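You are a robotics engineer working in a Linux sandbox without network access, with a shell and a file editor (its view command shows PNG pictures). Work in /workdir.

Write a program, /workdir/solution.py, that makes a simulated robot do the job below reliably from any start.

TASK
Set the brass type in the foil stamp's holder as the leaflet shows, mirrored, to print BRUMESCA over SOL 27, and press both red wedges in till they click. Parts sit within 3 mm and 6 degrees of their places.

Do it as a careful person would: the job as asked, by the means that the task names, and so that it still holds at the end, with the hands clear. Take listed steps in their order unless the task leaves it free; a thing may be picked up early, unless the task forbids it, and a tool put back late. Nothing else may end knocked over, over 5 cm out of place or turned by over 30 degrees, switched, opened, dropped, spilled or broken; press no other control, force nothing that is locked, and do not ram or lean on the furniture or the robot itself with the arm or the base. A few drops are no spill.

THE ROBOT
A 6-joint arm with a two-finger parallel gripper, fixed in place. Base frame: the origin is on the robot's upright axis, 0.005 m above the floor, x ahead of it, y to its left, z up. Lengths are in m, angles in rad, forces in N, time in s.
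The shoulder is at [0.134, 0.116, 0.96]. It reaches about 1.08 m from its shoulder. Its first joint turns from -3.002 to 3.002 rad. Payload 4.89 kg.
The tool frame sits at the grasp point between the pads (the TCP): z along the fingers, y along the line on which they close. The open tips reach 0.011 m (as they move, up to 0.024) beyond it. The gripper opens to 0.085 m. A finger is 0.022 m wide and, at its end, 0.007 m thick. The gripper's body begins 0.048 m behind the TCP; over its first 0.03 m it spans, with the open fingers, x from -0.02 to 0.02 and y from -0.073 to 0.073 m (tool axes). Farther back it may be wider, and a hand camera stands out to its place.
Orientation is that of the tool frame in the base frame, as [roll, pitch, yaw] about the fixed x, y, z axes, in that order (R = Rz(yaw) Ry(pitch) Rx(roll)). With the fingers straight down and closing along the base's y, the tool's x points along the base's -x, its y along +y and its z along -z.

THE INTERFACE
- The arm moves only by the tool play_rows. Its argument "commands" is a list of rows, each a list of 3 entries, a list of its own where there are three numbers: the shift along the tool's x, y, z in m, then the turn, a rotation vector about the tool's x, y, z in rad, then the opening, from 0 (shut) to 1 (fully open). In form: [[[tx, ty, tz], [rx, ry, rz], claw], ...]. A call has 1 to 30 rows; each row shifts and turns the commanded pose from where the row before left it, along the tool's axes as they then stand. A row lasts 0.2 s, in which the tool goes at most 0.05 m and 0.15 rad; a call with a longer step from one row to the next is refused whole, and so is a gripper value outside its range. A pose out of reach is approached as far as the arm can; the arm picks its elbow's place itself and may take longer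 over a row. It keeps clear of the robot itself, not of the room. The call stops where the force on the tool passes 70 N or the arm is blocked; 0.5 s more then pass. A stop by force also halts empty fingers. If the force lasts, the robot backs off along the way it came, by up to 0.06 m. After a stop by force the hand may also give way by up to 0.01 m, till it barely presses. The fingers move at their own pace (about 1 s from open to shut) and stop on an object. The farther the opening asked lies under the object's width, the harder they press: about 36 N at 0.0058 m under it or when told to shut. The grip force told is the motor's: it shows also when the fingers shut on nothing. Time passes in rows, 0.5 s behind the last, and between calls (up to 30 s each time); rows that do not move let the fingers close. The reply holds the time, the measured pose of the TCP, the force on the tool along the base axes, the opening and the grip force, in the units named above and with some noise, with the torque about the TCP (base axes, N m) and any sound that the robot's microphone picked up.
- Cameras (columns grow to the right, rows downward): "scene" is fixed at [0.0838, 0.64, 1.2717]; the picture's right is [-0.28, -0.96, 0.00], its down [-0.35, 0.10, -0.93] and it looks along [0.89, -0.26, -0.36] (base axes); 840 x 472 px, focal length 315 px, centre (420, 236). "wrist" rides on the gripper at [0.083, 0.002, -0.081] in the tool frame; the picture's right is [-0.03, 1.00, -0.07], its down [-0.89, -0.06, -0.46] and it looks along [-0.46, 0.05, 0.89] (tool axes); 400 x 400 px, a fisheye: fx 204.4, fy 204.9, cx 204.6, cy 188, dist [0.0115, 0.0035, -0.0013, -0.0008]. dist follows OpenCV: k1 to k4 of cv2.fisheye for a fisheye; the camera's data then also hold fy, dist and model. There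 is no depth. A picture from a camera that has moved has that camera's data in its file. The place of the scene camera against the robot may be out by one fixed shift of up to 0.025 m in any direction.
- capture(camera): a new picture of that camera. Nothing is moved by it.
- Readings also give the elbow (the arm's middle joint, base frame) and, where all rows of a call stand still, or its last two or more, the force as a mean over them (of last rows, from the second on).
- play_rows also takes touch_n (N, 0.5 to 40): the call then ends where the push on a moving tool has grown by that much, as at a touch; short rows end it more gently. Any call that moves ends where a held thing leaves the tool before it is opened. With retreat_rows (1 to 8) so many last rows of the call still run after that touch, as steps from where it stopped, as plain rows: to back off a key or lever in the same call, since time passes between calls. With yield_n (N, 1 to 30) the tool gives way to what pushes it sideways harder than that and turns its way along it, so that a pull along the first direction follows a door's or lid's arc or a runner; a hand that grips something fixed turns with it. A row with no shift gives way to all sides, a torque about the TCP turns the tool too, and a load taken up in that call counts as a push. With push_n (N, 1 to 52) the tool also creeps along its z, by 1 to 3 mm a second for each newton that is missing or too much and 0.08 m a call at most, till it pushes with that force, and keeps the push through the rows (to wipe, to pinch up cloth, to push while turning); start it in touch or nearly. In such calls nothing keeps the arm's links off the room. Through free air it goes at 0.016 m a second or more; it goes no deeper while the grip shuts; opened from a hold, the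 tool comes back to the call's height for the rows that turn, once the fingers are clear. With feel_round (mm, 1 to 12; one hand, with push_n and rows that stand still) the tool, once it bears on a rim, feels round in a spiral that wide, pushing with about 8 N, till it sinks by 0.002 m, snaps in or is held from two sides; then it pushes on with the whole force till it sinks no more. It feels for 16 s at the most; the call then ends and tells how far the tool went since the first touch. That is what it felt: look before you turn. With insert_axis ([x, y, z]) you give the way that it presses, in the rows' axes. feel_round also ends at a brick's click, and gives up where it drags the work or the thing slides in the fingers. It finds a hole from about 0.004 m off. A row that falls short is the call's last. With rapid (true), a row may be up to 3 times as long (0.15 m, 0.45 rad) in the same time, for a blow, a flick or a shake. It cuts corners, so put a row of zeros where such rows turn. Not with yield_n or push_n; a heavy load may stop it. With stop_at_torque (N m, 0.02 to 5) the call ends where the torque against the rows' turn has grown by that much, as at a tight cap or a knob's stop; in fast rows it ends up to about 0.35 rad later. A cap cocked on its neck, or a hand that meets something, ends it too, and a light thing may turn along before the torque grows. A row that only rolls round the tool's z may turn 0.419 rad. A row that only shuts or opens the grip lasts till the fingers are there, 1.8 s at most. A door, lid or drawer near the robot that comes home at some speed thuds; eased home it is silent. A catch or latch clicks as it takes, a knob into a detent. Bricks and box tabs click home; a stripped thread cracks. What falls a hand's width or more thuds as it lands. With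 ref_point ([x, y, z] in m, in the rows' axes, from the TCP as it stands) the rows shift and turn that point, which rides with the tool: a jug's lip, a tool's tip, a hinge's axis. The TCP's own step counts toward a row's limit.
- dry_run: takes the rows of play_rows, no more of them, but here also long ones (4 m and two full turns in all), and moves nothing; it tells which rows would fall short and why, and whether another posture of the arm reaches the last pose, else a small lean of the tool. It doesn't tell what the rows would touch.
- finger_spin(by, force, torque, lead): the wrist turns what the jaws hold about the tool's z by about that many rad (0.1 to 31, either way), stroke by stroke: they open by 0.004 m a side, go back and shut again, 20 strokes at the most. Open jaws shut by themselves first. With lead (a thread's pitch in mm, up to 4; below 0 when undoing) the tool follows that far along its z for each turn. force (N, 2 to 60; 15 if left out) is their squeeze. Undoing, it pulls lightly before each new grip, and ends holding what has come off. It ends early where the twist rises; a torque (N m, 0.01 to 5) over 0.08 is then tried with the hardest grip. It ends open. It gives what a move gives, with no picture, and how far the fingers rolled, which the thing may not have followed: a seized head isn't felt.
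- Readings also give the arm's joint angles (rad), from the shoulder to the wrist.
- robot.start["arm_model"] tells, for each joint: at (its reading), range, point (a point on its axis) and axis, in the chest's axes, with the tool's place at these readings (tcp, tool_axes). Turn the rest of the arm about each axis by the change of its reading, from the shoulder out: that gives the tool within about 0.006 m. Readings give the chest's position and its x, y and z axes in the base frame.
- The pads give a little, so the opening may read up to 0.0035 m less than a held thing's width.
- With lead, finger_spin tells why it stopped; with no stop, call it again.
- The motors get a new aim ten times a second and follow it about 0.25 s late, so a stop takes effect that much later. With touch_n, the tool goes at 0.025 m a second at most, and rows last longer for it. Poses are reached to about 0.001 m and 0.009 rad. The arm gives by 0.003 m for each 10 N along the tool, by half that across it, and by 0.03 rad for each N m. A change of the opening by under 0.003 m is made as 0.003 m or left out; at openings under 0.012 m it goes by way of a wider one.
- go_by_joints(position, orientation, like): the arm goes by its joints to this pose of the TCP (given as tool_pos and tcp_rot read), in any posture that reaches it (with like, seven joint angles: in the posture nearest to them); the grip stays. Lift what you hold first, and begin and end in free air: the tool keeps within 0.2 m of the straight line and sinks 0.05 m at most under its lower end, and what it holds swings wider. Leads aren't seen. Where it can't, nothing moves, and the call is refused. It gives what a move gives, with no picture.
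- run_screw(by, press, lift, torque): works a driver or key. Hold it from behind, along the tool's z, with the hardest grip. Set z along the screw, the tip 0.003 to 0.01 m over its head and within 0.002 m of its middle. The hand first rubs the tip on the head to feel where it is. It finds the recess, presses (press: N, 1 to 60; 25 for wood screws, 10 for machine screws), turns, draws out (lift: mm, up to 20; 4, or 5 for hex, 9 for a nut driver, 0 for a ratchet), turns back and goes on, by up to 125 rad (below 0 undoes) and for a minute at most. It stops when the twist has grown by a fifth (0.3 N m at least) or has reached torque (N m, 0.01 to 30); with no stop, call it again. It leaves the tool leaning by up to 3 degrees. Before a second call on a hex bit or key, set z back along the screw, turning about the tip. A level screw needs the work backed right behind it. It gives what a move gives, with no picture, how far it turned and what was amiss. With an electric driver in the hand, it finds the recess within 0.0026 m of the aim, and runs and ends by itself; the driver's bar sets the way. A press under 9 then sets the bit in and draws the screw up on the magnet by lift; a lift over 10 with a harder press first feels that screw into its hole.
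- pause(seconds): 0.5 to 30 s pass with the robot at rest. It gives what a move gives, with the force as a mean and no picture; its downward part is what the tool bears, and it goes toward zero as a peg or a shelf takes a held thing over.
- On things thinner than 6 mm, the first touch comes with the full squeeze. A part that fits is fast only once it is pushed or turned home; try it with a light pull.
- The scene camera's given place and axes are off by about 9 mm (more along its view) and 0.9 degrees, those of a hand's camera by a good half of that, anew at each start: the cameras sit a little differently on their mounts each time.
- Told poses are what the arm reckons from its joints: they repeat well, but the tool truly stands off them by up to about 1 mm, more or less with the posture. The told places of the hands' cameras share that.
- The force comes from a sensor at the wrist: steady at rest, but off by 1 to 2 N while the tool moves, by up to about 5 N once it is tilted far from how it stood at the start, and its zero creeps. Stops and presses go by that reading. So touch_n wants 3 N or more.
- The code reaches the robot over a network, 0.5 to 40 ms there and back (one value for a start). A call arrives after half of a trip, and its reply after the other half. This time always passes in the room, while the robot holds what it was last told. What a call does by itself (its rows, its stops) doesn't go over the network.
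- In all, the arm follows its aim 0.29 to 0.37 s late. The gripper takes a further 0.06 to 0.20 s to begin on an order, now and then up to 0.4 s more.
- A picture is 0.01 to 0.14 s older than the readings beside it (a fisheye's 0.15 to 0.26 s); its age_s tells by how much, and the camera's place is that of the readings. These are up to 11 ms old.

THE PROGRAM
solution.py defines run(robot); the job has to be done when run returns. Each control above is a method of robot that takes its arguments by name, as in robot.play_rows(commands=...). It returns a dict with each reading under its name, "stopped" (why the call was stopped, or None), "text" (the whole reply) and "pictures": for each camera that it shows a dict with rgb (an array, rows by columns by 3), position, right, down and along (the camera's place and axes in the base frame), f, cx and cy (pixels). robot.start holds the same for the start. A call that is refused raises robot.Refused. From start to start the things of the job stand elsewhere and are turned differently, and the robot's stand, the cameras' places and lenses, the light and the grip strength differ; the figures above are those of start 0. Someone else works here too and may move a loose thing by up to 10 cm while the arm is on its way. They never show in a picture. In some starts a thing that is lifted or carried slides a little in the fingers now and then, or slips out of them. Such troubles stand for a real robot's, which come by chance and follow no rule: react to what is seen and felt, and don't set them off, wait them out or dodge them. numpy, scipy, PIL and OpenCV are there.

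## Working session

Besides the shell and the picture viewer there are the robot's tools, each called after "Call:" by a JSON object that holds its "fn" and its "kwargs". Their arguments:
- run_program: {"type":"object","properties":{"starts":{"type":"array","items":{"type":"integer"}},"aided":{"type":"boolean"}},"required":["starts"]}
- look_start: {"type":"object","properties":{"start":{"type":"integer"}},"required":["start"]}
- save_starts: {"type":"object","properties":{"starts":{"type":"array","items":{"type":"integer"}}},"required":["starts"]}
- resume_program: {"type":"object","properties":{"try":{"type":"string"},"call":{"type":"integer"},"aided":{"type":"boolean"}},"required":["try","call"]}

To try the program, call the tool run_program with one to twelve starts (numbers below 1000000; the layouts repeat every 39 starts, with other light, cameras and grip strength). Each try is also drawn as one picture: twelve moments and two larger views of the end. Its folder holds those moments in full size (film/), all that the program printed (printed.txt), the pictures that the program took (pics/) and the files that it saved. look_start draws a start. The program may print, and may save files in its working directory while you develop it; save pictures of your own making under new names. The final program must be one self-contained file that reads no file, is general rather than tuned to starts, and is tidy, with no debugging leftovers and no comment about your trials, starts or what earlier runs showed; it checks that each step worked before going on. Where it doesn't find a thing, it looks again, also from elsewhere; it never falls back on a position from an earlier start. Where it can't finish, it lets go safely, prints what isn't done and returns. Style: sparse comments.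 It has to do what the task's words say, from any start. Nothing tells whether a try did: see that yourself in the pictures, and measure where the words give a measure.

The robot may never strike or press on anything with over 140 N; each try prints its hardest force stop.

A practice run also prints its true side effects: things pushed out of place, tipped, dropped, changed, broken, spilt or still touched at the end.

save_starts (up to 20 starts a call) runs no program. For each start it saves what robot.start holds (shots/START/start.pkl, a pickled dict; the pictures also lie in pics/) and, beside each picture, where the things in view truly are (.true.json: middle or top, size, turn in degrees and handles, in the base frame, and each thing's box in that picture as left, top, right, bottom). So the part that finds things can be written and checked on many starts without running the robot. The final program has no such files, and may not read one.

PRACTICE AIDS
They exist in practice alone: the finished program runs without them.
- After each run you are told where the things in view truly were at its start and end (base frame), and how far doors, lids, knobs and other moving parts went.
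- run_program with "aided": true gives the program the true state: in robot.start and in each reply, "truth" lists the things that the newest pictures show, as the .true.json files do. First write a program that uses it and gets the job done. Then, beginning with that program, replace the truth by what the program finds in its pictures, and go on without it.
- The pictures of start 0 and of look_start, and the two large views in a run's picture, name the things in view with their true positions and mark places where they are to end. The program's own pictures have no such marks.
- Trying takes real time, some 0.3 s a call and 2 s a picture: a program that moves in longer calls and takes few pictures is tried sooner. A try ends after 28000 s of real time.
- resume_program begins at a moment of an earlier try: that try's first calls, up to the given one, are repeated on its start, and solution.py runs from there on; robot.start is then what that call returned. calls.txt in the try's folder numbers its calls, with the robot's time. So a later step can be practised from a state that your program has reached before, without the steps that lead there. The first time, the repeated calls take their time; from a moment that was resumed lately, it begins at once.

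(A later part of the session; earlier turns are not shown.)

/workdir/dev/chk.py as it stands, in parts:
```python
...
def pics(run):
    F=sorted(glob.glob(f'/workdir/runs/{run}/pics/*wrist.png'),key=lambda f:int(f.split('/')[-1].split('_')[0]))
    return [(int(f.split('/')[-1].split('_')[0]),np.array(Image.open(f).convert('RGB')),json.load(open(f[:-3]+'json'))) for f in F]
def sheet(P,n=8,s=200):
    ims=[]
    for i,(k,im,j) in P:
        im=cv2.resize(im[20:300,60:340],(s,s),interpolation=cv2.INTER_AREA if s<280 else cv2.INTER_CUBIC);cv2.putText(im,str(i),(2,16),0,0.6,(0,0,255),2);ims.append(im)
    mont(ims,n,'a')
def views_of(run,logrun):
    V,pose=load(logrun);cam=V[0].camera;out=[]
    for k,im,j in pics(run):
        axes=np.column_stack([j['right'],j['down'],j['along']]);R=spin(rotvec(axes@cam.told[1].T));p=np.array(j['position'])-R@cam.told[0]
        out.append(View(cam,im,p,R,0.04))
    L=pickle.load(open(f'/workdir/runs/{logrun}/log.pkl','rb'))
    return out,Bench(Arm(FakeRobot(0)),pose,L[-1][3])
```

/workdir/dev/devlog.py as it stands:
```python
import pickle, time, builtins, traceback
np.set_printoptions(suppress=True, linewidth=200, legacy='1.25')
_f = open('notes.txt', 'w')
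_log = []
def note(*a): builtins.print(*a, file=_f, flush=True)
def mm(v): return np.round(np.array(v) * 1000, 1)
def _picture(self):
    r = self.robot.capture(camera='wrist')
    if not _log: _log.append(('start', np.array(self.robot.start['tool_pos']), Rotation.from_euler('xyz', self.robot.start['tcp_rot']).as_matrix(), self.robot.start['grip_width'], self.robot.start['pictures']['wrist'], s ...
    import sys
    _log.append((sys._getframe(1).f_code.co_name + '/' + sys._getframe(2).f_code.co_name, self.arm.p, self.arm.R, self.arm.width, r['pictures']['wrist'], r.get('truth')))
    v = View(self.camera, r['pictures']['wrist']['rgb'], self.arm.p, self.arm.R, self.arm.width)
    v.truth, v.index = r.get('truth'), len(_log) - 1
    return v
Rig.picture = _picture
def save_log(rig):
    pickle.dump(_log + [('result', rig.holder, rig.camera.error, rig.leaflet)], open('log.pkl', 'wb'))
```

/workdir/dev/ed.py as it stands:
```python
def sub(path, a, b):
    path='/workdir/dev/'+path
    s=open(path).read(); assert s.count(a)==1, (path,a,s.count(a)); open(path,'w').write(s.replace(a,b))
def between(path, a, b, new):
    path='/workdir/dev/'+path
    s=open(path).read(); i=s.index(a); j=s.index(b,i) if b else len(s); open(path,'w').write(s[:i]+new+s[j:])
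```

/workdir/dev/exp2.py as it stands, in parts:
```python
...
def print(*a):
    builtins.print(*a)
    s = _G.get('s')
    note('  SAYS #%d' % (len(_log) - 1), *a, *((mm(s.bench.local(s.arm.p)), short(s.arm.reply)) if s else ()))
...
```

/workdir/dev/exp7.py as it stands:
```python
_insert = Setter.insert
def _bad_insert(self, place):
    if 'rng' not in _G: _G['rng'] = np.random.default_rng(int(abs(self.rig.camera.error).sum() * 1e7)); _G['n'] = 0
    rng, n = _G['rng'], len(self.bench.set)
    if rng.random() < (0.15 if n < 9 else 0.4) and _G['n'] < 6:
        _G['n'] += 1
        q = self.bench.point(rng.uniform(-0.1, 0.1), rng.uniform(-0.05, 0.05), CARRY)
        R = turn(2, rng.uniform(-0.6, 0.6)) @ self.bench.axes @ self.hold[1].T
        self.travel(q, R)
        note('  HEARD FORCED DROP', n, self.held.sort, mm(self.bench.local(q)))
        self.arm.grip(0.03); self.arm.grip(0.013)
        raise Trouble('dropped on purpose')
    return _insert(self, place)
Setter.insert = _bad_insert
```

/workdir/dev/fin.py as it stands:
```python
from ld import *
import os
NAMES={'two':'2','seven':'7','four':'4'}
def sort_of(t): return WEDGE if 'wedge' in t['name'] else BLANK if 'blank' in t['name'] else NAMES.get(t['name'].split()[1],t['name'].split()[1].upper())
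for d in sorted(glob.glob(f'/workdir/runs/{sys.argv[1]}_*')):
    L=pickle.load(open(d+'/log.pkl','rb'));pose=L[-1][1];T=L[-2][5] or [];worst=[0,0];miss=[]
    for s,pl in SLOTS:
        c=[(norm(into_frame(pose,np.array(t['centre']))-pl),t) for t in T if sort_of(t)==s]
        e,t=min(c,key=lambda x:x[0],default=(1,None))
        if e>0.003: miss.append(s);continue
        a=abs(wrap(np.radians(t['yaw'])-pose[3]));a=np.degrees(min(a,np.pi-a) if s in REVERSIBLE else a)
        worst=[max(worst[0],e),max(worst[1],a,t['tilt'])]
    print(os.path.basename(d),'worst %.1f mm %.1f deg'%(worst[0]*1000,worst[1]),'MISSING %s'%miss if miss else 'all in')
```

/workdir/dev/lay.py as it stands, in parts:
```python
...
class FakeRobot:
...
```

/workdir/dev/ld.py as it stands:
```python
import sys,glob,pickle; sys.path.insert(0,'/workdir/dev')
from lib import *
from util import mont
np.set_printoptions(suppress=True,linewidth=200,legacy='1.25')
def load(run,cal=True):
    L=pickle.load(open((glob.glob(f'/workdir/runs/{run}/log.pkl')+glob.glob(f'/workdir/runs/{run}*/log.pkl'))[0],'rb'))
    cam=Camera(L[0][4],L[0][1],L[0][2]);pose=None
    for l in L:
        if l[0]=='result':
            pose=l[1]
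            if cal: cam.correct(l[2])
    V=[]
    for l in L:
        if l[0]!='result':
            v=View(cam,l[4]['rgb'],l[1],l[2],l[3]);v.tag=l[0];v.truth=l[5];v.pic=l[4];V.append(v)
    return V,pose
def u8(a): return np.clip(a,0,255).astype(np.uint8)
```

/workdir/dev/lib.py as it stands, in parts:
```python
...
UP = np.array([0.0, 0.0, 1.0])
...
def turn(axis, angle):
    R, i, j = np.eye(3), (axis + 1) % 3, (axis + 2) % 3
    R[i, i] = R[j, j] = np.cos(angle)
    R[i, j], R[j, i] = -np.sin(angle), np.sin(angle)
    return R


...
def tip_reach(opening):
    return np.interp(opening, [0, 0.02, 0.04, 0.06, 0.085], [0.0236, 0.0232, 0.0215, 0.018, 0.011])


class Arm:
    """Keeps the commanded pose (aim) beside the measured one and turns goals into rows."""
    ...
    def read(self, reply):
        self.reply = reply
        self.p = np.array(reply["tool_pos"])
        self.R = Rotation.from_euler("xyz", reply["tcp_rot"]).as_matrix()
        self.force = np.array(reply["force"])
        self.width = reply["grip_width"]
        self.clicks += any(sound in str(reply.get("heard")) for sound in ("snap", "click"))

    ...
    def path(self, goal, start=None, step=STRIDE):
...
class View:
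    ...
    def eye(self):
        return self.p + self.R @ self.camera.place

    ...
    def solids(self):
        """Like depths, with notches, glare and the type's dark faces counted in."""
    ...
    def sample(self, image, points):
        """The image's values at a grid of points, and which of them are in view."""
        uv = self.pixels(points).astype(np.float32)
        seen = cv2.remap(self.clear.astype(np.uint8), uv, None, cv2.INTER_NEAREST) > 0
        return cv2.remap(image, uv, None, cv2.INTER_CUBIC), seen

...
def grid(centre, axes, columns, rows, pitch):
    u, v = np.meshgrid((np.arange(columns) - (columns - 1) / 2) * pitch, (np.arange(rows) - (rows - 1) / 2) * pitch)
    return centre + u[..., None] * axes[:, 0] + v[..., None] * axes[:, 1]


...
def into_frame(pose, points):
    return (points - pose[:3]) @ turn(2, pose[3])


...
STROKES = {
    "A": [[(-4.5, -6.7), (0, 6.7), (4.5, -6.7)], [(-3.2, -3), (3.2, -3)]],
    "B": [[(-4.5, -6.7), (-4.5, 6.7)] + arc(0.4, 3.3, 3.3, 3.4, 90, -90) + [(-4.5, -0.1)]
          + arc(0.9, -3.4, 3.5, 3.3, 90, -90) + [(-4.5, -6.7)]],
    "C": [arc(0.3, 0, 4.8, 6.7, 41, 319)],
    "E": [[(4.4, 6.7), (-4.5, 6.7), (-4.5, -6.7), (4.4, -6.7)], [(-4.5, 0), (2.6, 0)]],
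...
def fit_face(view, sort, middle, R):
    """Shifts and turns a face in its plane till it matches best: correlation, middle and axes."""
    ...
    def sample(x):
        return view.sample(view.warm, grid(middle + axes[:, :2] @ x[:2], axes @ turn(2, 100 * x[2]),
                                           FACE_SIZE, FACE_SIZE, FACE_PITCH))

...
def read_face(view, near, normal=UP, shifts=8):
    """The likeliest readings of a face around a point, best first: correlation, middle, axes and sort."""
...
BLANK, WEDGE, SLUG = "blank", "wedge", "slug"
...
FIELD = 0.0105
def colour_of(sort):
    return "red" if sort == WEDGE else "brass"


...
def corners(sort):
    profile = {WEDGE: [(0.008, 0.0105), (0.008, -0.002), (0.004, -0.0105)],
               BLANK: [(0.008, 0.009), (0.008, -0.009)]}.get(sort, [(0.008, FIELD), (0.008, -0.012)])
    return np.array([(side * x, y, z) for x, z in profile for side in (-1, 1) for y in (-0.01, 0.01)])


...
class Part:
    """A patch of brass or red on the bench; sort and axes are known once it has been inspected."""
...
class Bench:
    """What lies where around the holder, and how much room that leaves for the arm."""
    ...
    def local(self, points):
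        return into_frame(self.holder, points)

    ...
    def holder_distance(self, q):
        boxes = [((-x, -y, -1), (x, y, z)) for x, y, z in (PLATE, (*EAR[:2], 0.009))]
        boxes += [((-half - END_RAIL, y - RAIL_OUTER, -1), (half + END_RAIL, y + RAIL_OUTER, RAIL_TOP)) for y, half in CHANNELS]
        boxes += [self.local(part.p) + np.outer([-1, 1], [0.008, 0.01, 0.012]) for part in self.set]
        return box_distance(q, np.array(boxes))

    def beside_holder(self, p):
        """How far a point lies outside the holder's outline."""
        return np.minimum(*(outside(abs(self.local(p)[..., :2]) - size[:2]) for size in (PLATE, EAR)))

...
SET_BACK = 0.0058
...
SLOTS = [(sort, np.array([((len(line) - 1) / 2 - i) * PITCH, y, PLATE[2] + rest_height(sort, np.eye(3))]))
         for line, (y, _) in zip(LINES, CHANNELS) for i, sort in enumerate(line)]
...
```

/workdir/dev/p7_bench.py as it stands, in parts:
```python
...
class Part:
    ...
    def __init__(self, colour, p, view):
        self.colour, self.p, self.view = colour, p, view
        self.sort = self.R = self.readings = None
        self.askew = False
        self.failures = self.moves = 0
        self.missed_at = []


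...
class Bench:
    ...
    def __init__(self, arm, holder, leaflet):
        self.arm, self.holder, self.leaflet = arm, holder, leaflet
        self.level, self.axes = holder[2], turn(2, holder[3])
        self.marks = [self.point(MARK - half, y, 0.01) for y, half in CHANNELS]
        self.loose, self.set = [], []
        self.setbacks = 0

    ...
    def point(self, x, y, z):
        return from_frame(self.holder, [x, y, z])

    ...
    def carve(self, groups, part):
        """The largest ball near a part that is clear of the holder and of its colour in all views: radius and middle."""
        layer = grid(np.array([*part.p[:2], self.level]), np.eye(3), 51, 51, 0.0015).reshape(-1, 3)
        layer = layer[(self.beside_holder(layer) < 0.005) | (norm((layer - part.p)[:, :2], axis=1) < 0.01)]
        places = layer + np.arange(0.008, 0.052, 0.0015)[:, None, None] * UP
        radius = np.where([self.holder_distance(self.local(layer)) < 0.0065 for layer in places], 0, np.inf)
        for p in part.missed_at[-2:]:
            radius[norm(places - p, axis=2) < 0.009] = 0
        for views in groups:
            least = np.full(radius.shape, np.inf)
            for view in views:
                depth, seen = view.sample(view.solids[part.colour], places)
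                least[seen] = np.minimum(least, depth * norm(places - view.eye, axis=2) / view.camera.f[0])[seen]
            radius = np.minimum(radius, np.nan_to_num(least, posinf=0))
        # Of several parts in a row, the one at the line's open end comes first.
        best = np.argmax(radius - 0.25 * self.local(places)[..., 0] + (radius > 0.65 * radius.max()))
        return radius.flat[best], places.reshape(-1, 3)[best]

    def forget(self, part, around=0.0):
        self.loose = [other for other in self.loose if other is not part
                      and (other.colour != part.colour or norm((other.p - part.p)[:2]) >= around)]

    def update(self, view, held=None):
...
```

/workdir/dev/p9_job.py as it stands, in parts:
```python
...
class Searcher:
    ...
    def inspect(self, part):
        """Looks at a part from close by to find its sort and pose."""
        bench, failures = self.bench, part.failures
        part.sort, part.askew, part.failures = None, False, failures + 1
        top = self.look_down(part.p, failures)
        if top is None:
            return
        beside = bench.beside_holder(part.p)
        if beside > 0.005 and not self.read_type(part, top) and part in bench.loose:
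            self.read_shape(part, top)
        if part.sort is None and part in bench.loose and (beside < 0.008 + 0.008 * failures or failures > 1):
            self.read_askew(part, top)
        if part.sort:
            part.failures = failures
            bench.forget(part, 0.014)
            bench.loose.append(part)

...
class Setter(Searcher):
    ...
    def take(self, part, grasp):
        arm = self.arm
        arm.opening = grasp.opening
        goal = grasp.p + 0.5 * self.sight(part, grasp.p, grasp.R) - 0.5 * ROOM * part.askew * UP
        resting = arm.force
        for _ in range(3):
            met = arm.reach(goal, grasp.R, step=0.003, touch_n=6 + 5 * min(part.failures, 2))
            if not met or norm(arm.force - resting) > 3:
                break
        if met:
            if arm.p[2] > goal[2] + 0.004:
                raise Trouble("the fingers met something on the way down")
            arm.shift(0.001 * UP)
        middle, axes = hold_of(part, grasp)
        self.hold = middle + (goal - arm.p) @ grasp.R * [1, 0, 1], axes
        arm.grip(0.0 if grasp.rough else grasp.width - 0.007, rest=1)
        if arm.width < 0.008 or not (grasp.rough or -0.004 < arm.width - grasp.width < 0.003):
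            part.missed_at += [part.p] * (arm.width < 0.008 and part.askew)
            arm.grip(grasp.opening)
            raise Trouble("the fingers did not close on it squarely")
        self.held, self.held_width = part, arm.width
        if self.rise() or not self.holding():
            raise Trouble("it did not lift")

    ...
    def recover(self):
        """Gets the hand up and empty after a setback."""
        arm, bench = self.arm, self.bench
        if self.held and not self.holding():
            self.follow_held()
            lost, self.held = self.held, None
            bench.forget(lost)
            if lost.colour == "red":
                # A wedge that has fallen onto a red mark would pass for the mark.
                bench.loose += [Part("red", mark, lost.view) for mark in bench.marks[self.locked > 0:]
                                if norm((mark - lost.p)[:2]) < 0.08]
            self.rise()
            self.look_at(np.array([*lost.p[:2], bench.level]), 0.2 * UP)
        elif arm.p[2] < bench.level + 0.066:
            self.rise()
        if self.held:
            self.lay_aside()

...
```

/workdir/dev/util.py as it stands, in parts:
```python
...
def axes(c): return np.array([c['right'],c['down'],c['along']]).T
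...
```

View /workdir/view/a.png

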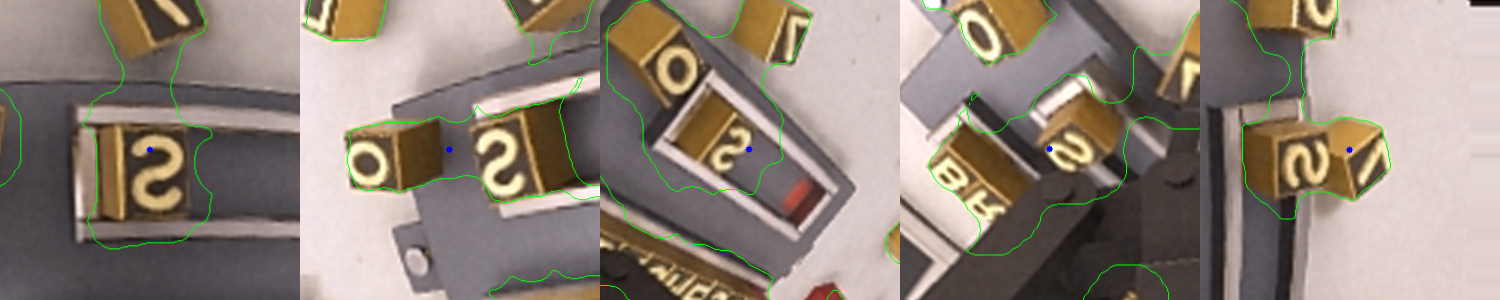

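```bash
cd /workdir/dev; cat > carvetest.py <<'E'
from lay import *
import re,os
NAMES={'two':'2','seven':'7','four':'4'}
def sort_of(t): return WEDGE if 'wedge' in t['name'] else BLANK if 'blank' in t['name'] else NAMES.get(t['name'].split()[1],t['name'].split()[1].upper())
def field(b,groups,part):
    layer = grid(np.array([*part.p[:2], b.level]), np.eye(3), 51, 51, 0.0015).reshape(-1, 3)
    layer = layer[(b.beside_holder(layer) < 0.005) | (norm((layer - part.p)[:, :2], axis=1) < 0.01)]
    places = layer + np.arange(0.008, 0.052, 0.0015)[:, None, None] * UP
    radius = np.where([b.holder_distance(b.local(layer)) < 0.0065 for layer in places], 0, np.inf)
    for views in groups:
        least = np.full(radius.shape, np.inf)
        for view in views:
            depth, seen = view.sample(view.solids[part.colour], places)
            least[seen] = np.minimum(least, depth * norm(places - view.eye, axis=2) / view.camera.f[0])[seen]
        radius = np.minimum(radius, np.nan_to_num(least, posinf=0))
    m=radius>0.002
    return radius[m],b.local(places[m])
if __name__=='__main__':
  C=[]
  for d in sorted(glob.glob('/workdir/runs/0[23]*')):
    if not os.path.exists(d+'/notes.txt') or not os.path.exists(d+'/log.pkl'): continue
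    M=re.findall(r'carve #(\d+) (\w+) \S+ \[(.*?)\] \[1, (\d), (\d)\]',open(d+'/notes.txt').read())
    if not M: continue
    run=d.split('/')[-1];V,pose=load(run);L=pickle.load(open(d+'/log.pkl','rb'))
    for n,col,q,a,c in M:
        n,a,c=int(n),int(a),int(c);t=n-a-c
        b=Bench(Arm(FakeRobot(0)),pose,L[-1][3])
        T={}
        for v in V[t:n+1]:
            for x in v.truth or []: T[tuple(np.round(x['centre'],3))]=x
        T=[x for x in T.values() if 'slug' in x['name'] or 'wedge' in x['name']];stray=[]
        for x in T:
            e=into_frame(pose,np.array(x['centre']))
            if any(s==sort_of(x) and norm(e-pl)<0.003 for s,pl in SLOTS) and x['tilt']<10:
                p=Part('brass',np.array(x['centre']),None);b.set.append(p)
            elif colour_of(sort_of(x))==col: stray.append(e)
        centre=np.mean([v.eye for v in V[t+1:n+1]],0) if a==c==2 else V[t].eye
        if norm((centre-V[t].eye)[:2])>0.035: centre=V[t].eye
        r,P=field(b,[[V[t]],V[t+1:t+1+a],V[t+1+a:n+1]],Part(col,centre,None))
        stray=[e for e in stray if abs(e-b.local(centre))[:2].max()<0.04]
        C.append((run,n,r,P,np.array(stray)))
  pickle.dump(C,open('carves.pkl','wb'));print(len(C),sum(len(c[4])>0 for c in C))
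E
../py carvetest.py; ../py - <<'E'
from ld import *
C=pickle.load(open('carves.pkl','rb'))
def pick(r,P,dz,hp,thr):
    r=r-hp*np.maximum(P[:,2]-0.03,0)
    ok=(r>thr*r.max())&(P[:,2]<P[r.argmax(),2]+dz)
    i=np.argmax(r-0.25*P[:,0]+ok);return r[i],P[i]
for dz,hp,thr in product((1,0.006),(0,0.1,0.2,0.3),(0.65,0.8)):
    good=bad=ph=0;B=[]
    for run,n,r,P,S in C:
        if not len(r): continue
        k,p=pick(r,P,dz,hp,thr)
        if len(S):
            e=norm(S-p,axis=1).min();g=e<0.009 and k>0.004;good+=g;bad+=not g
            if not g:B.append(f'{run[:3]}_{run[9:]}#{n}')
        else: ph+=k>0.004
    print(dz,hp,thr,good,bad,'phantoms',ph,B if (dz,hp,thr) in((1,0,.65),(.006,.2,.65)) else '')
E
```

```text
50 44
1 0 0.65 35 9 phantoms 0 ['027_38#24', '031_39#129', '031_39#168', '031_39#194', '031_41#128', '031_41#175', '031_41#182', '031_41#189', '031_41#196']
1 0 0.8 35 9 phantoms 0 
1 0.1 0.65 37 7 phantoms 0 
1 0.1 0.8 36 8 phantoms 0 
1 0.2 0.65 37 7 phantoms 0 
1 0.2 0.8 36 8 phantoms 0 
1 0.3 0.65 37 7 phantoms 0 
1 0.3 0.8 36 8 phantoms 0 
0.006 0 0.65 36 8 phantoms 0 
0.006 0 0.8 35 9 phantoms 0 
0.006 0.1 0.65 37 7 phantoms 0 
0.006 0.1 0.8 36 8 phantoms 0 
0.006 0.2 0.65 37 7 phantoms 0 ['027_38#24', '031_39#129', '031_39#194', '031_41#128', '031_41#175', '031_41#189', '031_41#196']
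0.006 0.2 0.8 36 8 phantoms 0 
0.006 0.3 0.65 37 7 phantoms 0 
0.006 0.3 0.8 36 8 phantoms 0 
```

```bash
cd /workdir/dev; ../py - <<'E'
from ld import *
C=pickle.load(open('carves.pkl','rb'))
def pick(r,P,dz,hp,thr):
    r=r-hp*np.maximum(P[:,2]-0.03,0)
    ok=(r>thr*r.max())&(P[:,2]<P[r.argmax(),2]+dz)
    i=np.argmax(r-0.25*P[:,0]+ok);return r[i],P[i]
for run,n,r,P,S in C:
    if not len(r): print(run,n,'empty',len(S));continue
    k,p=pick(r,P,.006,.1,.65)
    if len(S):
        j=norm(S-p,axis=1).argmin();e=norm(S[j]-p)
        near=norm(P-S[j],axis=1)<0.004
        if e>0.007 or S[j,2]>0.035: print(run,n,round(k*1000,1),(p*1000).round(),(S[j]*1000).round(),'r at truth',round(r[near].max()*1000,1) if near.any() else None,'max',round(r.max()*1000,1),(P[r.argmax()]*1000).round())
E
```

```text
025_start25 46 empty 0
027_start38 24 2.9 [45. 55. 17.] [39. 63. 11.] r at truth None max 2.9 [45. 55. 17.]
028_start37 164 empty 0
031_start39 129 12.7 [-23.  10.  27.] [-25.   1.  25.] r at truth 11.1 max 12.7 [-23.  10.  27.]
031_start39 194 8.7 [-46. -26.  29.] [-45. -28.  20.] r at truth None max 9.3 [-41. -25.  29.]
031_start41 74 empty 0
031_start41 128 11.0 [ 7. 22. 42.] [ 7. -1. 26.] r at truth 10.0 max 12.2 [ 7. 22. 42.]
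031_start41 175 10.9 [-16.   9.  27.] [-17.  -2.  26.] r at truth 9.9 max 12.0 [-14.  20.  42.]
031_start41 189 12.6 [-14.  21.  44.] [-18.  -1.  26.] r at truth 9.6 max 14.0 [-14.  21.  44.]
031_start41 196 11.1 [-17.   9.  27.] [-18.  -2.  26.] r at truth 10.0 max 11.8 [-12.  20.  42.]
031_start42 108 empty 0
031_start42 129 empty 0
031_start42 134 empty 0
```

```bash
cd /workdir; ./py - <<'E'
from ed import *
sub('p7_bench.py','''        self.failures = self.moves = 0
        self.missed_at = []
''','''        self.failures = self.moves = 0
''')
sub('p7_bench.py','''        self.loose, self.set = [], []
''','''        self.loose, self.set, self.missed_at = [], [], []
''')
between('p7_bench.py','        radius = np.where([self.holder_distance','    def forget','''        q = self.local(places)
        radius = np.where([self.holder_distance(layer) < 0.0065 for layer in q], 0, np.inf)
        for views in groups:
            least = np.full(radius.shape, np.inf)
            for view in views:
                depth, seen = view.sample(view.solids[part.colour], places)
                least[seen] = np.minimum(least, depth * norm(places - view.eye, axis=2) / view.camera.f[0])[seen]
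            radius = np.minimum(radius, np.nan_to_num(least, posinf=0))
        # The air above set type looks filled from all sides, so it counts less, as do places where the fingers found nothing.
        score = radius * np.interp(q[..., 2], (0.03, 0.04), (1, 0.65))
        for p in self.missed_at[-2:]:
            score[norm(places - p, axis=2) < 0.012] *= 0.6
        # Of several parts in a row, the one at the line's open end comes first.
        in_row = (score > 0.65 * score.max()) & (q[..., 2] < q[..., 2].flat[score.argmax()] + 0.006)
        best = np.argmax(score - 0.25 * q[..., 0] + in_row)
        return radius.flat[best], places.reshape(-1, 3)[best]

''')
sub('p9_job.py','''            part.missed_at += [part.p] * (arm.width < 0.008 and part.askew)
''','''            if part.askew:
                self.bench.missed_at.append(part.p)
''')
sub('p9_job.py','''            bench.forget(lost)
''','''            bench.forget(lost)
            bench.missed_at.clear()
''')
E
dev/build.sh dev/devlog.py dev/exp2.py dev/exp7.py; cd dev; ../py - <<'E'
from chk import *
C=pickle.load(open('carves.pkl','rb'))
E=[]
for run,n,r,P,S in C:
    if len(r) and len(S):
        s=r*np.interp(P[:,2],(.03,.04),(1,.65));ok=(s>.65*s.max())&(P[:,2]<P[s.argmax(),2]+.006);p=P[np.argmax(s-.25*P[:,0]+ok)]
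        E.append(norm(S-p,axis=1).min()*1000)
print(np.sort(E).round())
V,b=views_of('036_start127','037_start127')
for s,pl in SLOTS[:10]:
    p=Part(colour_of(s),b.point(*pl),None);p.sort=s;p.R=b.axes;b.set.append(p)
for t in (69,76,83,90,97):
    b.loose=[];b.update(V[t]);c=[p for p in b.loose if b.beside_holder(p.p)<0.005]
    for p in c:
        r,q=b.carve([[V[t]],V[t+1:t+3],V[t+3:t+5]],p);print(t,np.round(b.local(p.p)*1000),round(r*1000,1),np.round(b.local(q)*1000))
P=list(enumerate(pics('036_start127')))
sheet(P[119:215:2])
E
```

```text
[ 2.  3.  3.  3.  4.  4.  4.  4.  4.  4.  4.  4.  4.  4.  4.  4.  4.  4.  4.  5.  5.  5.  5.  5.  5.  5.  5.  5.  5.  6.  6.  6.  6.  6.  6.  6.  6. 10. 10. 11. 11. 12. 12. 12.]
69 [ 92. -38.  12.] 9.4 [ 89. -36.  27.]
76 [ 92. -38.  12.] 9.9 [ 88. -34.  24.]
83 [ 93. -38.  12.] 9.6 [ 87. -34.  23.]
90 [ 92. -35.  12.] 8.6 [ 86. -34.  21.]
97 [ 92. -38.  12.] 10.1 [ 90. -34.  24.]
```

View /workdir/view/a.png

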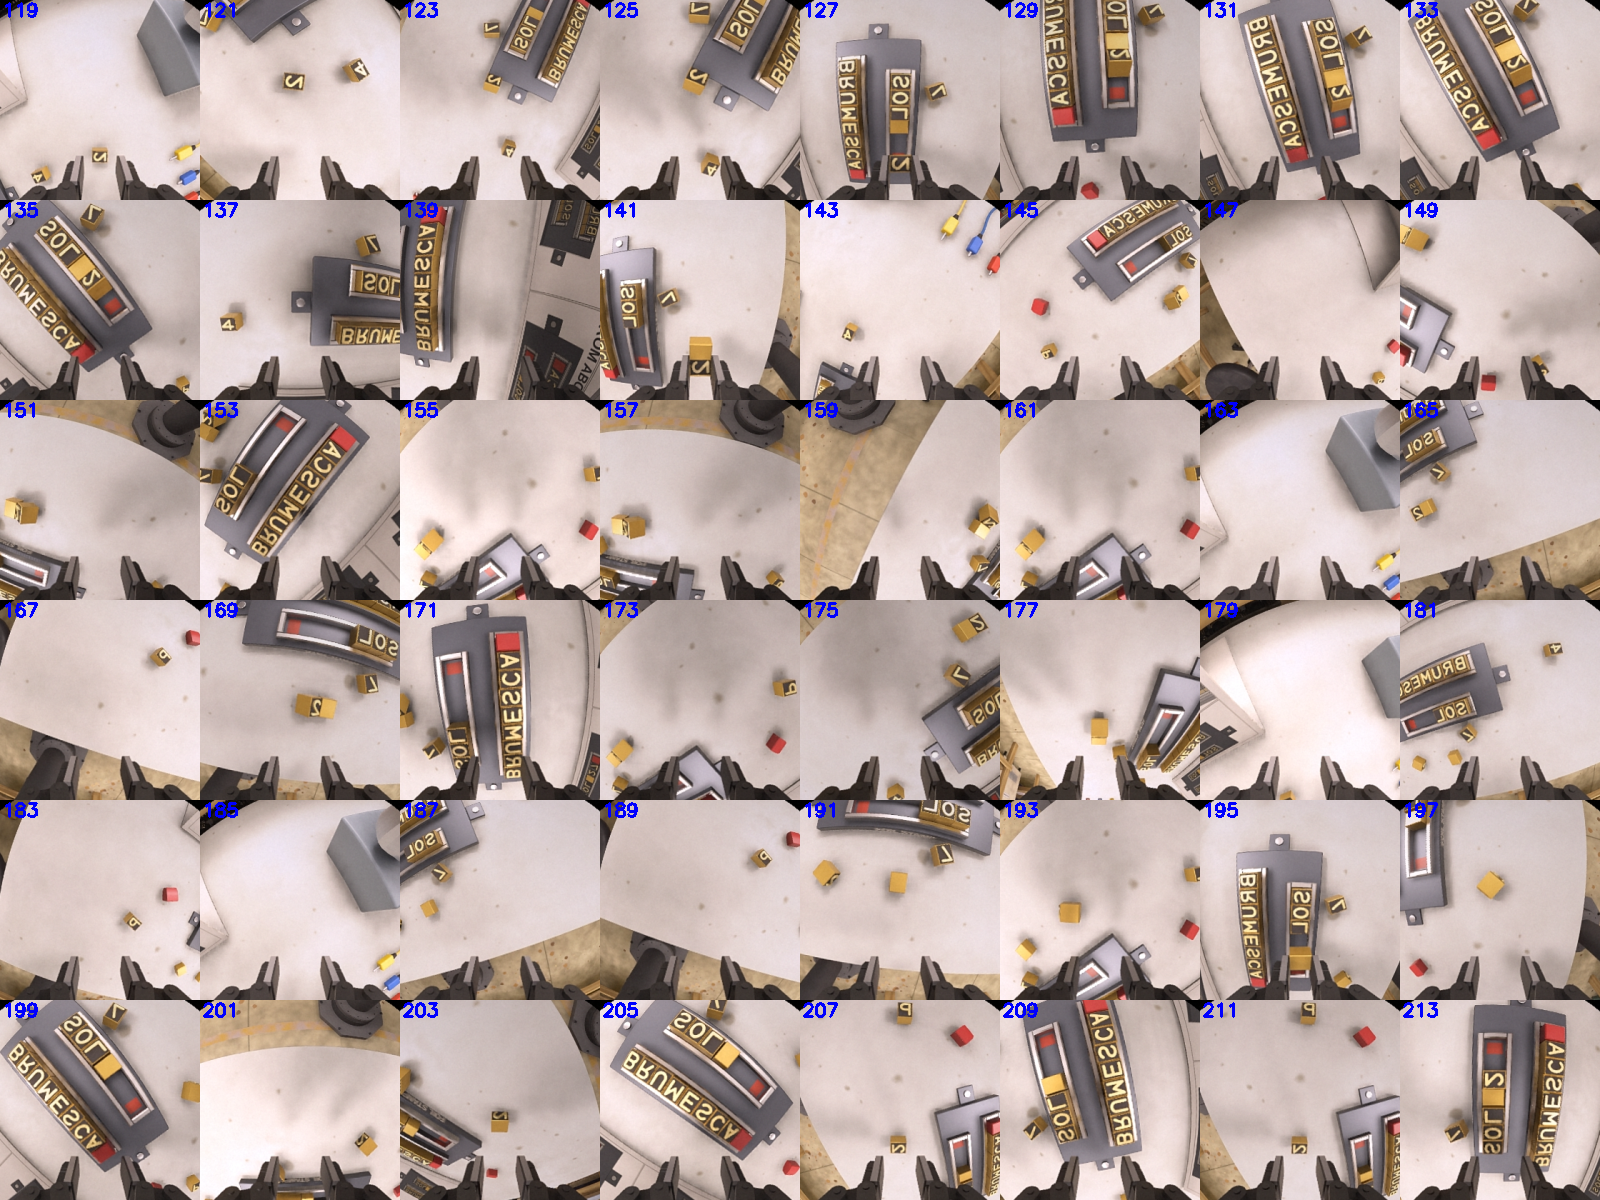

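```bash
cd /workdir/dev; ../py - <<'E'
from chk import *
V,b=views_of('036_start127','037_start127')
for i in range(121,131): print(i,np.round(b.local(V[i].eye)*1000),np.round(b.local(V[i].p)*1000))
for i in (122,123,124,125,126):
  for z in (0.0225,0.0345):
    best=max((read_face(V[i],b.point(x,y,z),shifts=10)[0] for x in (0.09,0.1,0.11) for y in(-0.04,-0.05,-0.06)),key=lambda r:r[0])
    print(i,z,round(best[0],2),np.round(b.local(best[1])*1000,1),best[3])
P=list(enumerate(pics('036_start127')))
sheet(P[122:130]+[P[110],P[106]],5,320)
E
```

```text
121 [163. -43. 153.] [225. -86.  68.]
122 [108.  -1. 170.] [166. -49.  85.]
123 [104. -40. 200.] [172.  -8. 115.]
124 [  7.  11. 153.] [69. 54. 68.]
125 [108. -42. 153.] [175.  -7.  68.]
126 [ 32. -49. 170.] [108. -42.  85.]
127 [ 49. -23. 170.] [-26. -27.  85.]
128 [-16. -28. 154.] [-91. -33.  69.]
129 [-34.  -4. 153.] [-110.   -3.   68.]
130 [-19. -57. 153.] [-94. -47.  69.]
122 0.0225 0.72 [ 97.6 -43.   22.5] L
122 0.0345 0.7 [ 98.2 -39.2  34.5] L
123 0.0225 0.87 [102.8 -42.4  22.5] 2
123 0.0345 0.73 [102.6 -42.2  34.5] 2
124 0.0225 0.81 [103.8 -40.8  22.5] 2
124 0.0345 0.69 [ 94.8 -36.2  34.5] 2
125 0.0225 0.87 [102.7 -42.4  22.5] 2
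125 0.0345 0.68 [102.7 -42.2  34.5] 2
126 0.0225 0.92 [102.9 -41.7  22.5] 2
126 0.0345 0.79 [ 97.  -42.4  34.5] 2
```

View /workdir/view/a.png

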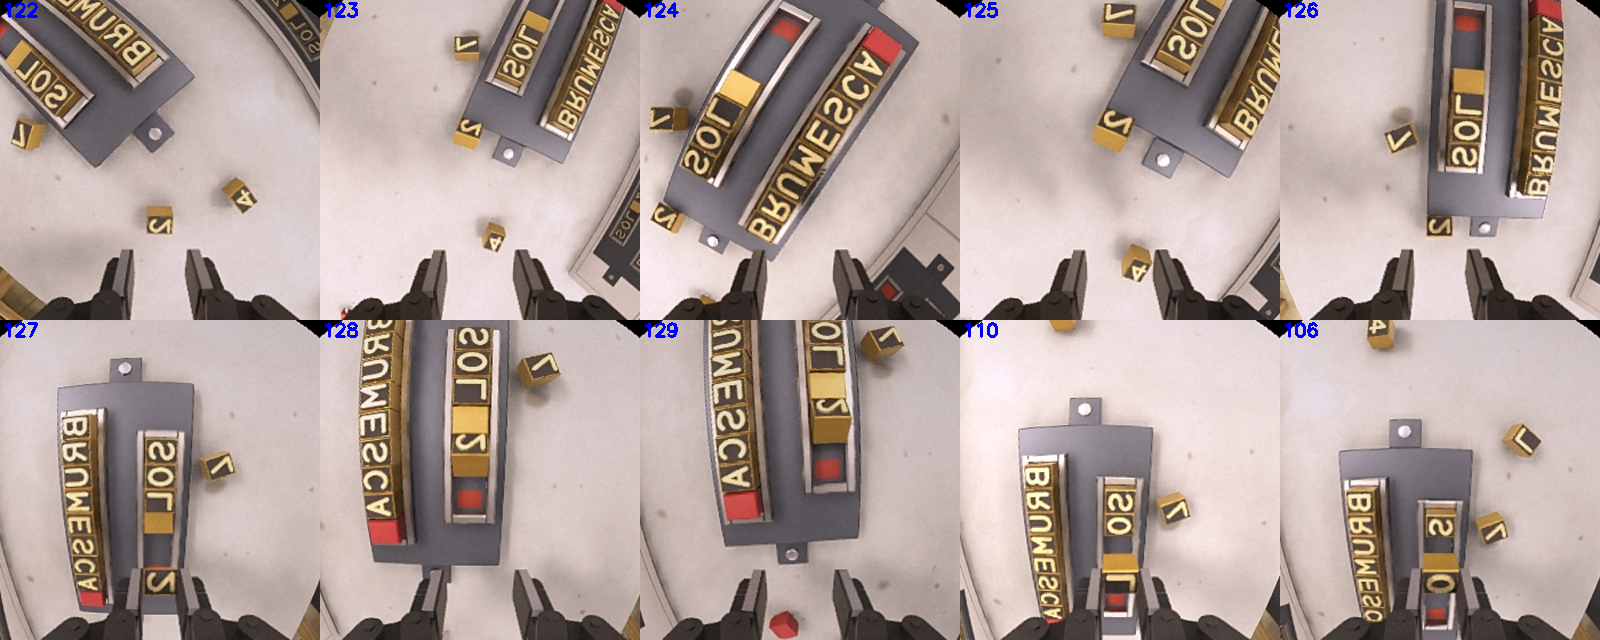

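```bash
cd /workdir/dev; ../py - <<'E'
from chk import *
from carvetest import sort_of
def scores(v,s,face,R):
    sc,face,_=fit_face(v,s,face,R)
    return [sc]+[fit_face(v,s,face,R@turn(1,t))[0] for t in (-0.4,0.4)]
S=[]
for d in sorted(glob.glob('/workdir/runs/03[037]_*')+glob.glob('/workdir/runs/02[678]_*')):
    V,pose=load(d.split('/')[-1])
    for i,v in enumerate(V):
        if v.tag=='look/insert':
            for t in v.truth or []:
                if t['centre'][2]>pose[2]+0.045 and 'slug' in t['name'] and sort_of(t) in STROKES:
                    s=scores(v,sort_of(t),np.array(t['centre'])+FIELD*UP,turn(2,pose[3]));S.append(s+[t['tilt']])
                    if max(s[1:])>s[0]-0.03: print(d[-12:],i,sort_of(t),np.round(s,2),t['tilt'])
S=np.array(S);print(len(S),np.percentile(S[:,0],[0,2,50]).round(2),np.percentile(S[:,0]-S[:,1:3].max(1),[0,2,50]).round(2),np.sort(S[:,3])[-5:])
V,b=views_of('036_start127','037_start127')
v=V[127];v=View(v.camera,v.rgb,v.p,v.R,0.02)
print(np.round(scores(v,'2',v.p+SET_BACK*b.axes[:,0]+(0.0225-0.0155-tip_reach(0.02))*UP,b.axes),2))
E
```

```text
/026_start29 58 A [0.84 0.6  0.81] 0
/026_start30 19 B [0.77 0.54 0.79] 1
/026_start32 19 B [0.82 0.59 0.83] 0
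/026_start32 96 L [0.89 0.88 0.77] 1
/026_start32 108 2 [0.83 0.47 0.86] 0
/026_start32 112 7 [0.84 0.62 0.82] 0
/026_start33 95 S [0.81 0.47 0.81] 0
/027_start35 39 S [0.76 0.74 0.31] 0
/027_start36 113 7 [0.8  0.42 0.78] 0
/027_start37 118 7 [0.76 0.48 0.73] 0
/027_start38 29 B [0.77 0.48 0.75] 0
/027_start38 45 E [0.93 0.9  0.79] 0
/028_start25 19 B [0.8  0.56 0.78] 0
/028_start33 87 S [0.8  0.46 0.81] 0
/028_start33 95 L [0.95 0.93 0.86] 0
/028_start37 35 M [0.6  0.26 0.59] 0
/028_start37 115 L [0.94 0.81 0.93] 0
s/028_start6 19 B [0.78 0.55 0.82] 0
/030_start44 75 L [0.93 0.92 0.84] 0
/030_start45 19 B [0.84 0.61 0.83] 0
/030_start45 41 E [0.91 0.9  0.76] 0
/030_start45 101 2 [0.86 0.62 0.84] 0
/030_start45 116 7 [0.82 0.56 0.81] 0
/030_start46 98 7 [0.89 0.56 0.87] 0
/030_start48 19 B [0.81 0.55 0.78] 0
/030_start48 86 7 [0.76 0.78 0.29] 0
/030_start76 19 B [0.77 0.48 0.76] 1
/033_start40 47 A [0.8  0.53 0.85] 0
/033_start79 23 R [0.74 0.46 0.75] 0
/033_start84 19 B [0.81 0.55 0.81] 0
/033_start84 38 E [0.89 0.86 0.8 ] 0
/033_start84 53 A [0.83 0.58 0.86] 2
/033_start84 129 2 [0.82 0.62 0.81] 0
037_start104 22 B [0.71 0.47 0.81] 0
037_start104 42 S [0.73 0.6  0.77] 0
037_start104 74 L [0.94 0.92 0.87] 0
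037_start126 85 7 [0.76 0.77 0.32] 0
037_start127 19 B [0.66 0.48 0.63] 0
037_start127 82 L [0.9  0.92 0.81] 0
037_start129 23 R [0.82 0.57 0.82] 1
037_start129 35 E [0.88 0.86 0.81] 0
037_start129 72 L [0.91 0.89 0.84] 0
360 [0.6  0.73 0.85] [-0.1  -0.02  0.12] [2. 3. 3. 3. 3.]
[0.88 0.67 0.91]
```

```bash
cd /workdir; ./py - <<'E'
from ed import *
sub('p9_job.py','''        if part.sort is None and part in bench.loose and (beside < 0.008 + 0.008 * failures or failures > 1):
''','''        leaning = part.sort in STROKES and bench.beside_holder(part.p + corners(SLUG) @ part.R.T).min() < -0.003
        if leaning or (part.sort is None and part in bench.loose and (beside < 0.008 + 0.008 * failures or failures > 1)):
''')
E
dev/build.sh dev/devlog.py dev/exp2.py dev/exp7.py; cd dev;  ../py - <<'E'
from chk import *
V,b=views_of('036_start127','037_start127')
sc,m,R,s=read_face(V[125],b.point(0.108,-0.042,0.0225),shifts=10)[0]
print(sc,s,b.beside_holder(m-FIELD*UP+corners(SLUG)@R.T).min())
E
```

```text
0.8726190328598022 2 -0.0053040002607714215
```

Call:
{"fn": "run_program", "kwargs": {"starts": [43,47,52,53], "aided": true}}

```text
start 43: the program ran to its end; ended at 1511 s after 845 calls; force stops 0; side effects: none; picture: runs/038_start43/film.png
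truly, at the start (base frame, m): letter b slug middle [0.709, -0.147, 0.753], turned 140.0 degrees; letter r slug middle [0.906, -0.003, 0.753], turned 94.0 degrees; letter u slug middle [0.651, 0.315, 0.753], turned 168.0 degrees; letter m slug middle [0.451, 0.333, 0.753], turned -13.0 degrees; letter e slug middle [0.544, 0.062, 0.753], turned -43.0 degrees; letter s slug middle [0.769, 0.009, 0.753], turned 136.0 degrees; letter c slug middle [0.674, 0.279, 0.753], turned 60.0 degrees; letter a slug middle [0.756, -0.102, 0.753], turned 2.0 degrees; letter s slug middle [0.325, 0.316, 0.753], turned -75.0 degrees; letter o slug middle [0.536, 0.362, 0.753], turned -149.0 degrees; letter l slug middle [0.438, 0.445, 0.753], turned -100.0 degrees; blank slug middle [0.31, 0.367, 0.75], turned -164.0 degrees; figure two slug middle [0.405, 0.3, 0.753], turned 12.0 degrees; figure seven slug middle [0.685, -0.1, 0.753], turned 89.0 degrees; locking wedge middle [0.775, 0.094, 0.749], turned 76.0 degrees; locking wedge middle [0.453, 0.482, 0.749], turned 58.0 degrees
truly, at the end (base frame, m): letter b slug middle [0.72, 0.146, 0.765], turned -49.0 degrees; letter r slug middle [0.709, 0.158, 0.765], turned -49.0 degrees; letter u slug middle [0.698, 0.17, 0.765], turned -49.0 degrees; letter m slug middle [0.688, 0.182, 0.765], turned -49.0 degrees; letter e slug middle [0.676, 0.194, 0.765], turned -49.0 degrees; letter s slug middle [0.666, 0.207, 0.765], turned -49.0 degrees; letter c slug middle [0.655, 0.219, 0.765], turned -48.0 degrees; letter a slug middle [0.645, 0.231, 0.765], turned -48.0 degrees; letter s slug middle [0.669, 0.123, 0.765], turned -49.0 degrees; letter o slug middle [0.658, 0.134, 0.765], turned 131.0 degrees; letter l slug middle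 [0.647, 0.146, 0.765], turned -49.0 degrees; blank slug middle [0.636, 0.158, 0.762], turned -49.0 degrees; figure two slug middle [0.626, 0.171, 0.765], turned -49.0 degrees; figure seven slug middle [0.615, 0.183, 0.765], turned -49.0 degrees; locking wedge middle [0.633, 0.243, 0.764], turned -49.0 degrees; locking wedge middle [0.604, 0.196, 0.764], turned -48.0 degrees
R: dropped on purpose
R: the fingers met something on the way down
C: it did not lift
C: dropped on purpose
A: dropped on purpose
O: dropped on purpose
L: dropped on purpose
L: it has slipped out of the fingers
L: dropped on purpose
blank: it did not lift
2: it has slipped out of the fingers
7: it has slipped out of the fingers
Both lines are set and locked.

start 47: the program ran to its end; ended at 1448 s after 802 calls; force stops 0; side effects: none; picture: runs/038_start47/film.png
truly, at the start (base frame, m): letter b slug middle [0.272, 0.652, 0.758], turned 150.0 degrees; letter r slug middle [0.506, 0.781, 0.758], turned -122.0 degrees; letter u slug middle [0.369, 0.619, 0.758], turned 122.0 degrees; letter m slug middle [0.367, 0.856, 0.758], turned -98.0 degrees; letter e slug middle [0.511, 0.704, 0.758], turned 37.0 degrees; letter s slug middle [0.235, 0.677, 0.758], turned 167.0 degrees; letter c slug middle [0.145, 0.641, 0.758], turned 78.0 degrees; letter a slug middle [-0.014, 0.842, 0.758], turned -90.0 degrees; letter s slug middle [0.039, 0.6, 0.758], turned 56.0 degrees; letter o slug middle [0.099, 0.799, 0.758], turned 139.0 degrees; letter l slug middle [0.159, 0.713, 0.758], turned -29.0 degrees; blank slug middle [0.374, 0.697, 0.755], turned -174.0 degrees; figure two slug middle [0.421, 0.845, 0.758], turned 137.0 degrees; figure seven slug middle [0.55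, 0.671, 0.758], turned -43.0 degrees; locking wedge middle [0.199, 0.696, 0.754], turned -139.0 degrees; locking wedge middle [0.188, 0.833, 0.754], turned 165.0 degrees
truly, at the end (base frame, m): 
A: dropped on purpose
S: it has slipped out of the fingers
S: the fingers did not close on it squarely
S: dropped on purpose
S: dropped on purpose
S: it has slipped out of the fingers
L: dropped on purpose
blank: dropped on purpose
blank: it has slipped out of the fingers
2: dropped on purpose
Both lines are set and locked.

start 52: the program ran to its end; ended at 1214 s after 667 calls; force stops 0; side effects: none; picture: runs/038_start52/film.png
truly, at the start (base frame, m): letter b slug middle [0.399, 0.601, 0.761], turned 10.0 degrees; letter r slug middle [0.644, 0.747, 0.761], turned -21.0 degrees; letter u slug middle [0.302, 0.796, 0.761], turned -144.0 degrees; letter m slug middle [0.251, 0.632, 0.761], turned -96.0 degrees; letter e slug middle [0.378, 0.562, 0.761], turned -62.0 degrees; letter s slug middle [0.348, 0.781, 0.761], turned 21.0 degrees; letter c slug middle [0.66, 0.589, 0.761], turned -26.0 degrees; letter a slug middle [0.526, 0.709, 0.761], turned 26.0 degrees; letter s slug middle [0.345, 0.614, 0.761], turned -91.0 degrees; letter o slug middle [0.243, 0.563, 0.761], turned -161.0 degrees; letter l slug middle [0.516, 0.543, 0.761], turned 44.0 degrees; blank slug middle [0.076, 0.638, 0.758], turned 10.0 degrees; figure two slug middle [0.224, 0.702, 0.761], turned -179.0 degrees; figure seven slug middle [0.218, 0.754, 0.761], turned -140.0 degrees; locking wedge middle [0.639, 0.463, 0.757], turned -173.0 degrees; locking wedge middle [0.471, 0.594, 0.757], turned 97.0 degrees
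truly, at the end (base frame, m): 
C: dropped on purpose
S: dropped on purpose
blank: dropped on purpose
blank: dropped on purpose
2: dropped on purpose
wedge: dropped on purpose
Both lines are set and locked.

start 53: the program ran to its end; ended at 1422 s after 783 calls; force stops 0; side effects: none; picture: runs/038_start53/film.png
truly, at the start (base frame, m): letter b slug middle [0.587, -0.342, 0.75], turned 21.0 degrees; letter r slug middle [0.737, -0.321, 0.75], turned 19.0 degrees; letter u slug middle [0.639, -0.062, 0.75], turned -112.0 degrees; letter m slug middle [0.712, -0.002, 0.75], turned 108.0 degrees; letter e slug middle [0.514, -0.231, 0.75], turned -76.0 degrees; letter s slug middle [0.556, -0.471, 0.75], turned -130.0 degrees; letter c slug middle [0.531, 0.011, 0.75], turned 52.0 degrees; letter a slug middle [0.505, -0.188, 0.75], turned -32.0 degrees; letter s slug middle [0.583, 0.121, 0.75], turned -150.0 degrees; letter o slug middle [0.816, -0.561, 0.75], turned 76.0 degrees; letter l slug middle [0.622, -0.549, 0.75], turned 50.0 degrees; blank slug middle [0.505, -0.055, 0.748], turned -150.0 degrees; figure two slug middle [0.58, -0.097, 0.75], turned 94.0 degrees; figure seven slug middle [0.615, -0.183, 0.75], turned 156.0 degrees; locking wedge middle [0.69, -0.392, 0.746], turned -29.0 degrees; locking wedge middle [0.586, 0.017, 0.746], turned -52.0 degrees
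truly, at the end (base frame, m): letter b slug middle [0.719, -0.273, 0.762], turned -83.0 degrees; letter r slug middle [0.717, -0.258, 0.762], turned -83.0 degrees; letter u slug middle [0.716, -0.242, 0.762], turned -83.0 degrees; letter m slug middle [0.714, -0.226, 0.762], turned -84.0 degrees; letter e slug middle [0.711, -0.21, 0.762], turned -83.0 degrees; letter s slug middle [0.664, -0.264, 0.762], turned -83.0 degrees; letter c slug middle [0.708, -0.176, 0.762], turned -82.0 degrees; letter a slug middle [0.705, -0.16, 0.762], turned -82.0 degrees; letter s slug middle [0.709, -0.193, 0.762], turned -86.0 degrees; letter o slug middle [0.662, -0.248, 0.762], turned -83.0 degrees; letter l slug middle [0.66, -0.232, 0.762], turned -83.0 degrees; blank slug middle [0.658, -0.216, 0.76], turned -83.0 degrees; figure two slug middle [0.656, -0.2, 0.762], turned -84.0 degrees; figure seven slug middle [0.654, -0.184, 0.762], turned -83.0 degrees; locking wedge middle [0.703, -0.144, 0.761], turned 97.0 degrees; locking wedge middle [0.652, -0.167, 0.761], turned -84.0 degrees
M: dropped on purpose
M: it has slipped out of the fingers
wedge: dropped on purpose
S: dropped on purpose
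S: dropped on purpose
S: dropped on purpose
blank: dropped on purpose
blank: it has slipped out of the fingers
Both lines are set and locked.
```

```bash
cd /workdir && ./py dev/fin.py 038; grep -h -B3 "squarely\|met something" runs/038_*/notes.txt | cut -c1-150; grep -c "SURVEY" runs/038_*/notes.txt; grep -h "^END" runs/038_*/notes.txt; cd dev;  ../py - <<'E'
from chk import *
from carvetest import sort_of
for r in ('038_start53',):
    L=pickle.load(open(f'/workdir/runs/{r}/log.pkl','rb'));pose=L[-1][1]
    for t in sorted(L[-2][5],key=lambda t:-into_frame(pose,np.array(t['centre']))@[1,10,0]):
        q=into_frame(pose,np.array(t['centre']));e=min((norm(q-pl),tuple(((q-pl)*1000).round(1))) for s,pl in SLOTS)
        if e[0]<0.01: print(sort_of(t),e[1],round(t['yaw']-np.degrees(pose[3]),1),end='; ')
E
```

```text
038_start43 worst 1.5 mm 0.6 deg all in
038_start47 worst 0.0 mm 0.0 deg MISSING ['B', 'R', 'U', 'M', 'E', 'S', 'C', 'A', 'wedge', 'S', 'O', 'L', 'blank', '2', '7', 'wedge']
038_start52 worst 0.0 mm 0.0 deg MISSING ['B', 'R', 'U', 'M', 'E', 'S', 'C', 'A', 'wedge', 'S', 'O', 'L', 'blank', '2', '7', 'wedge']
038_start53 worst 1.7 mm 2.5 deg all in
== 1 R 162.3
  inspect #36 slug  [ 42.3 -97.2  10. ] [ 0. -1.  0.] [('letter r slug', [0.0, 0.1, 0.4], 90)] 17
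  take [ 0.12  0.68  0.77  0.91 -0.49  0.35]  skew 0.0 w 16.0 26.9 room 3.3 grip 0.0
  SAYS #37 R: the fingers met something on the way down [ 42.6 -81.1  31.1] 185.0 f[-2.0, -1.8, 6.8] w0.0269 stopped in row 3: the force on the tool c
--
    track #93 [-0.8  1.5  0. ]
    GRIP ROUGH 13.0 26.1
  take [ 1.3   0.61  0.78 -0.    0.    0.81]  skew 0.39 w 20.0 37.4 room 2.9 grip 0.0
  SAYS #93 S: the fingers did not close on it squarely [-179.5  -43.3   30.7] 573.0 f[0.2, 0.3, 0.3] w0.0374 
runs/038_start43/notes.txt:4
runs/038_start47/notes.txt:2
runs/038_start52/notes.txt:2
runs/038_start53/notes.txt:2
END 1511.3 265 71
END 1447.9 239 66
END 1214.2 196 52
END 1422.0 233 64
B (-0.4, 0.1, -1.0) 0.5; R (0.6, -0.2, -1.0) 0.5; U (0.8, 0.6, -1.0) 0.5; M (0.9, 0.4, -1.0) -0.5; E (0.9, -0.7, -1.0) 0.5; S (-0.1, -0.8, -1.0) -2.5; C (-0.9, 0.2, -1.0) 1.5; A (-0.9, -1.0, -1.0) 1.5; wedge (-0.8, -1.2, -0.5) 180.5; S (0.6, 0.4, -1.0) 0.5; O (0.6, 0.3, -1.0) 0.5; L (0.7, 0.1, -1.0) 0.5; blank (0.8, -0.1, 0.0) 0.5; 2 (0.9, -0.2, -1.0) -0.5; 7 (0.9, -0.4, -1.0) 0.5; wedge (0.0, -0.5, -0.5) -0.5; 
```

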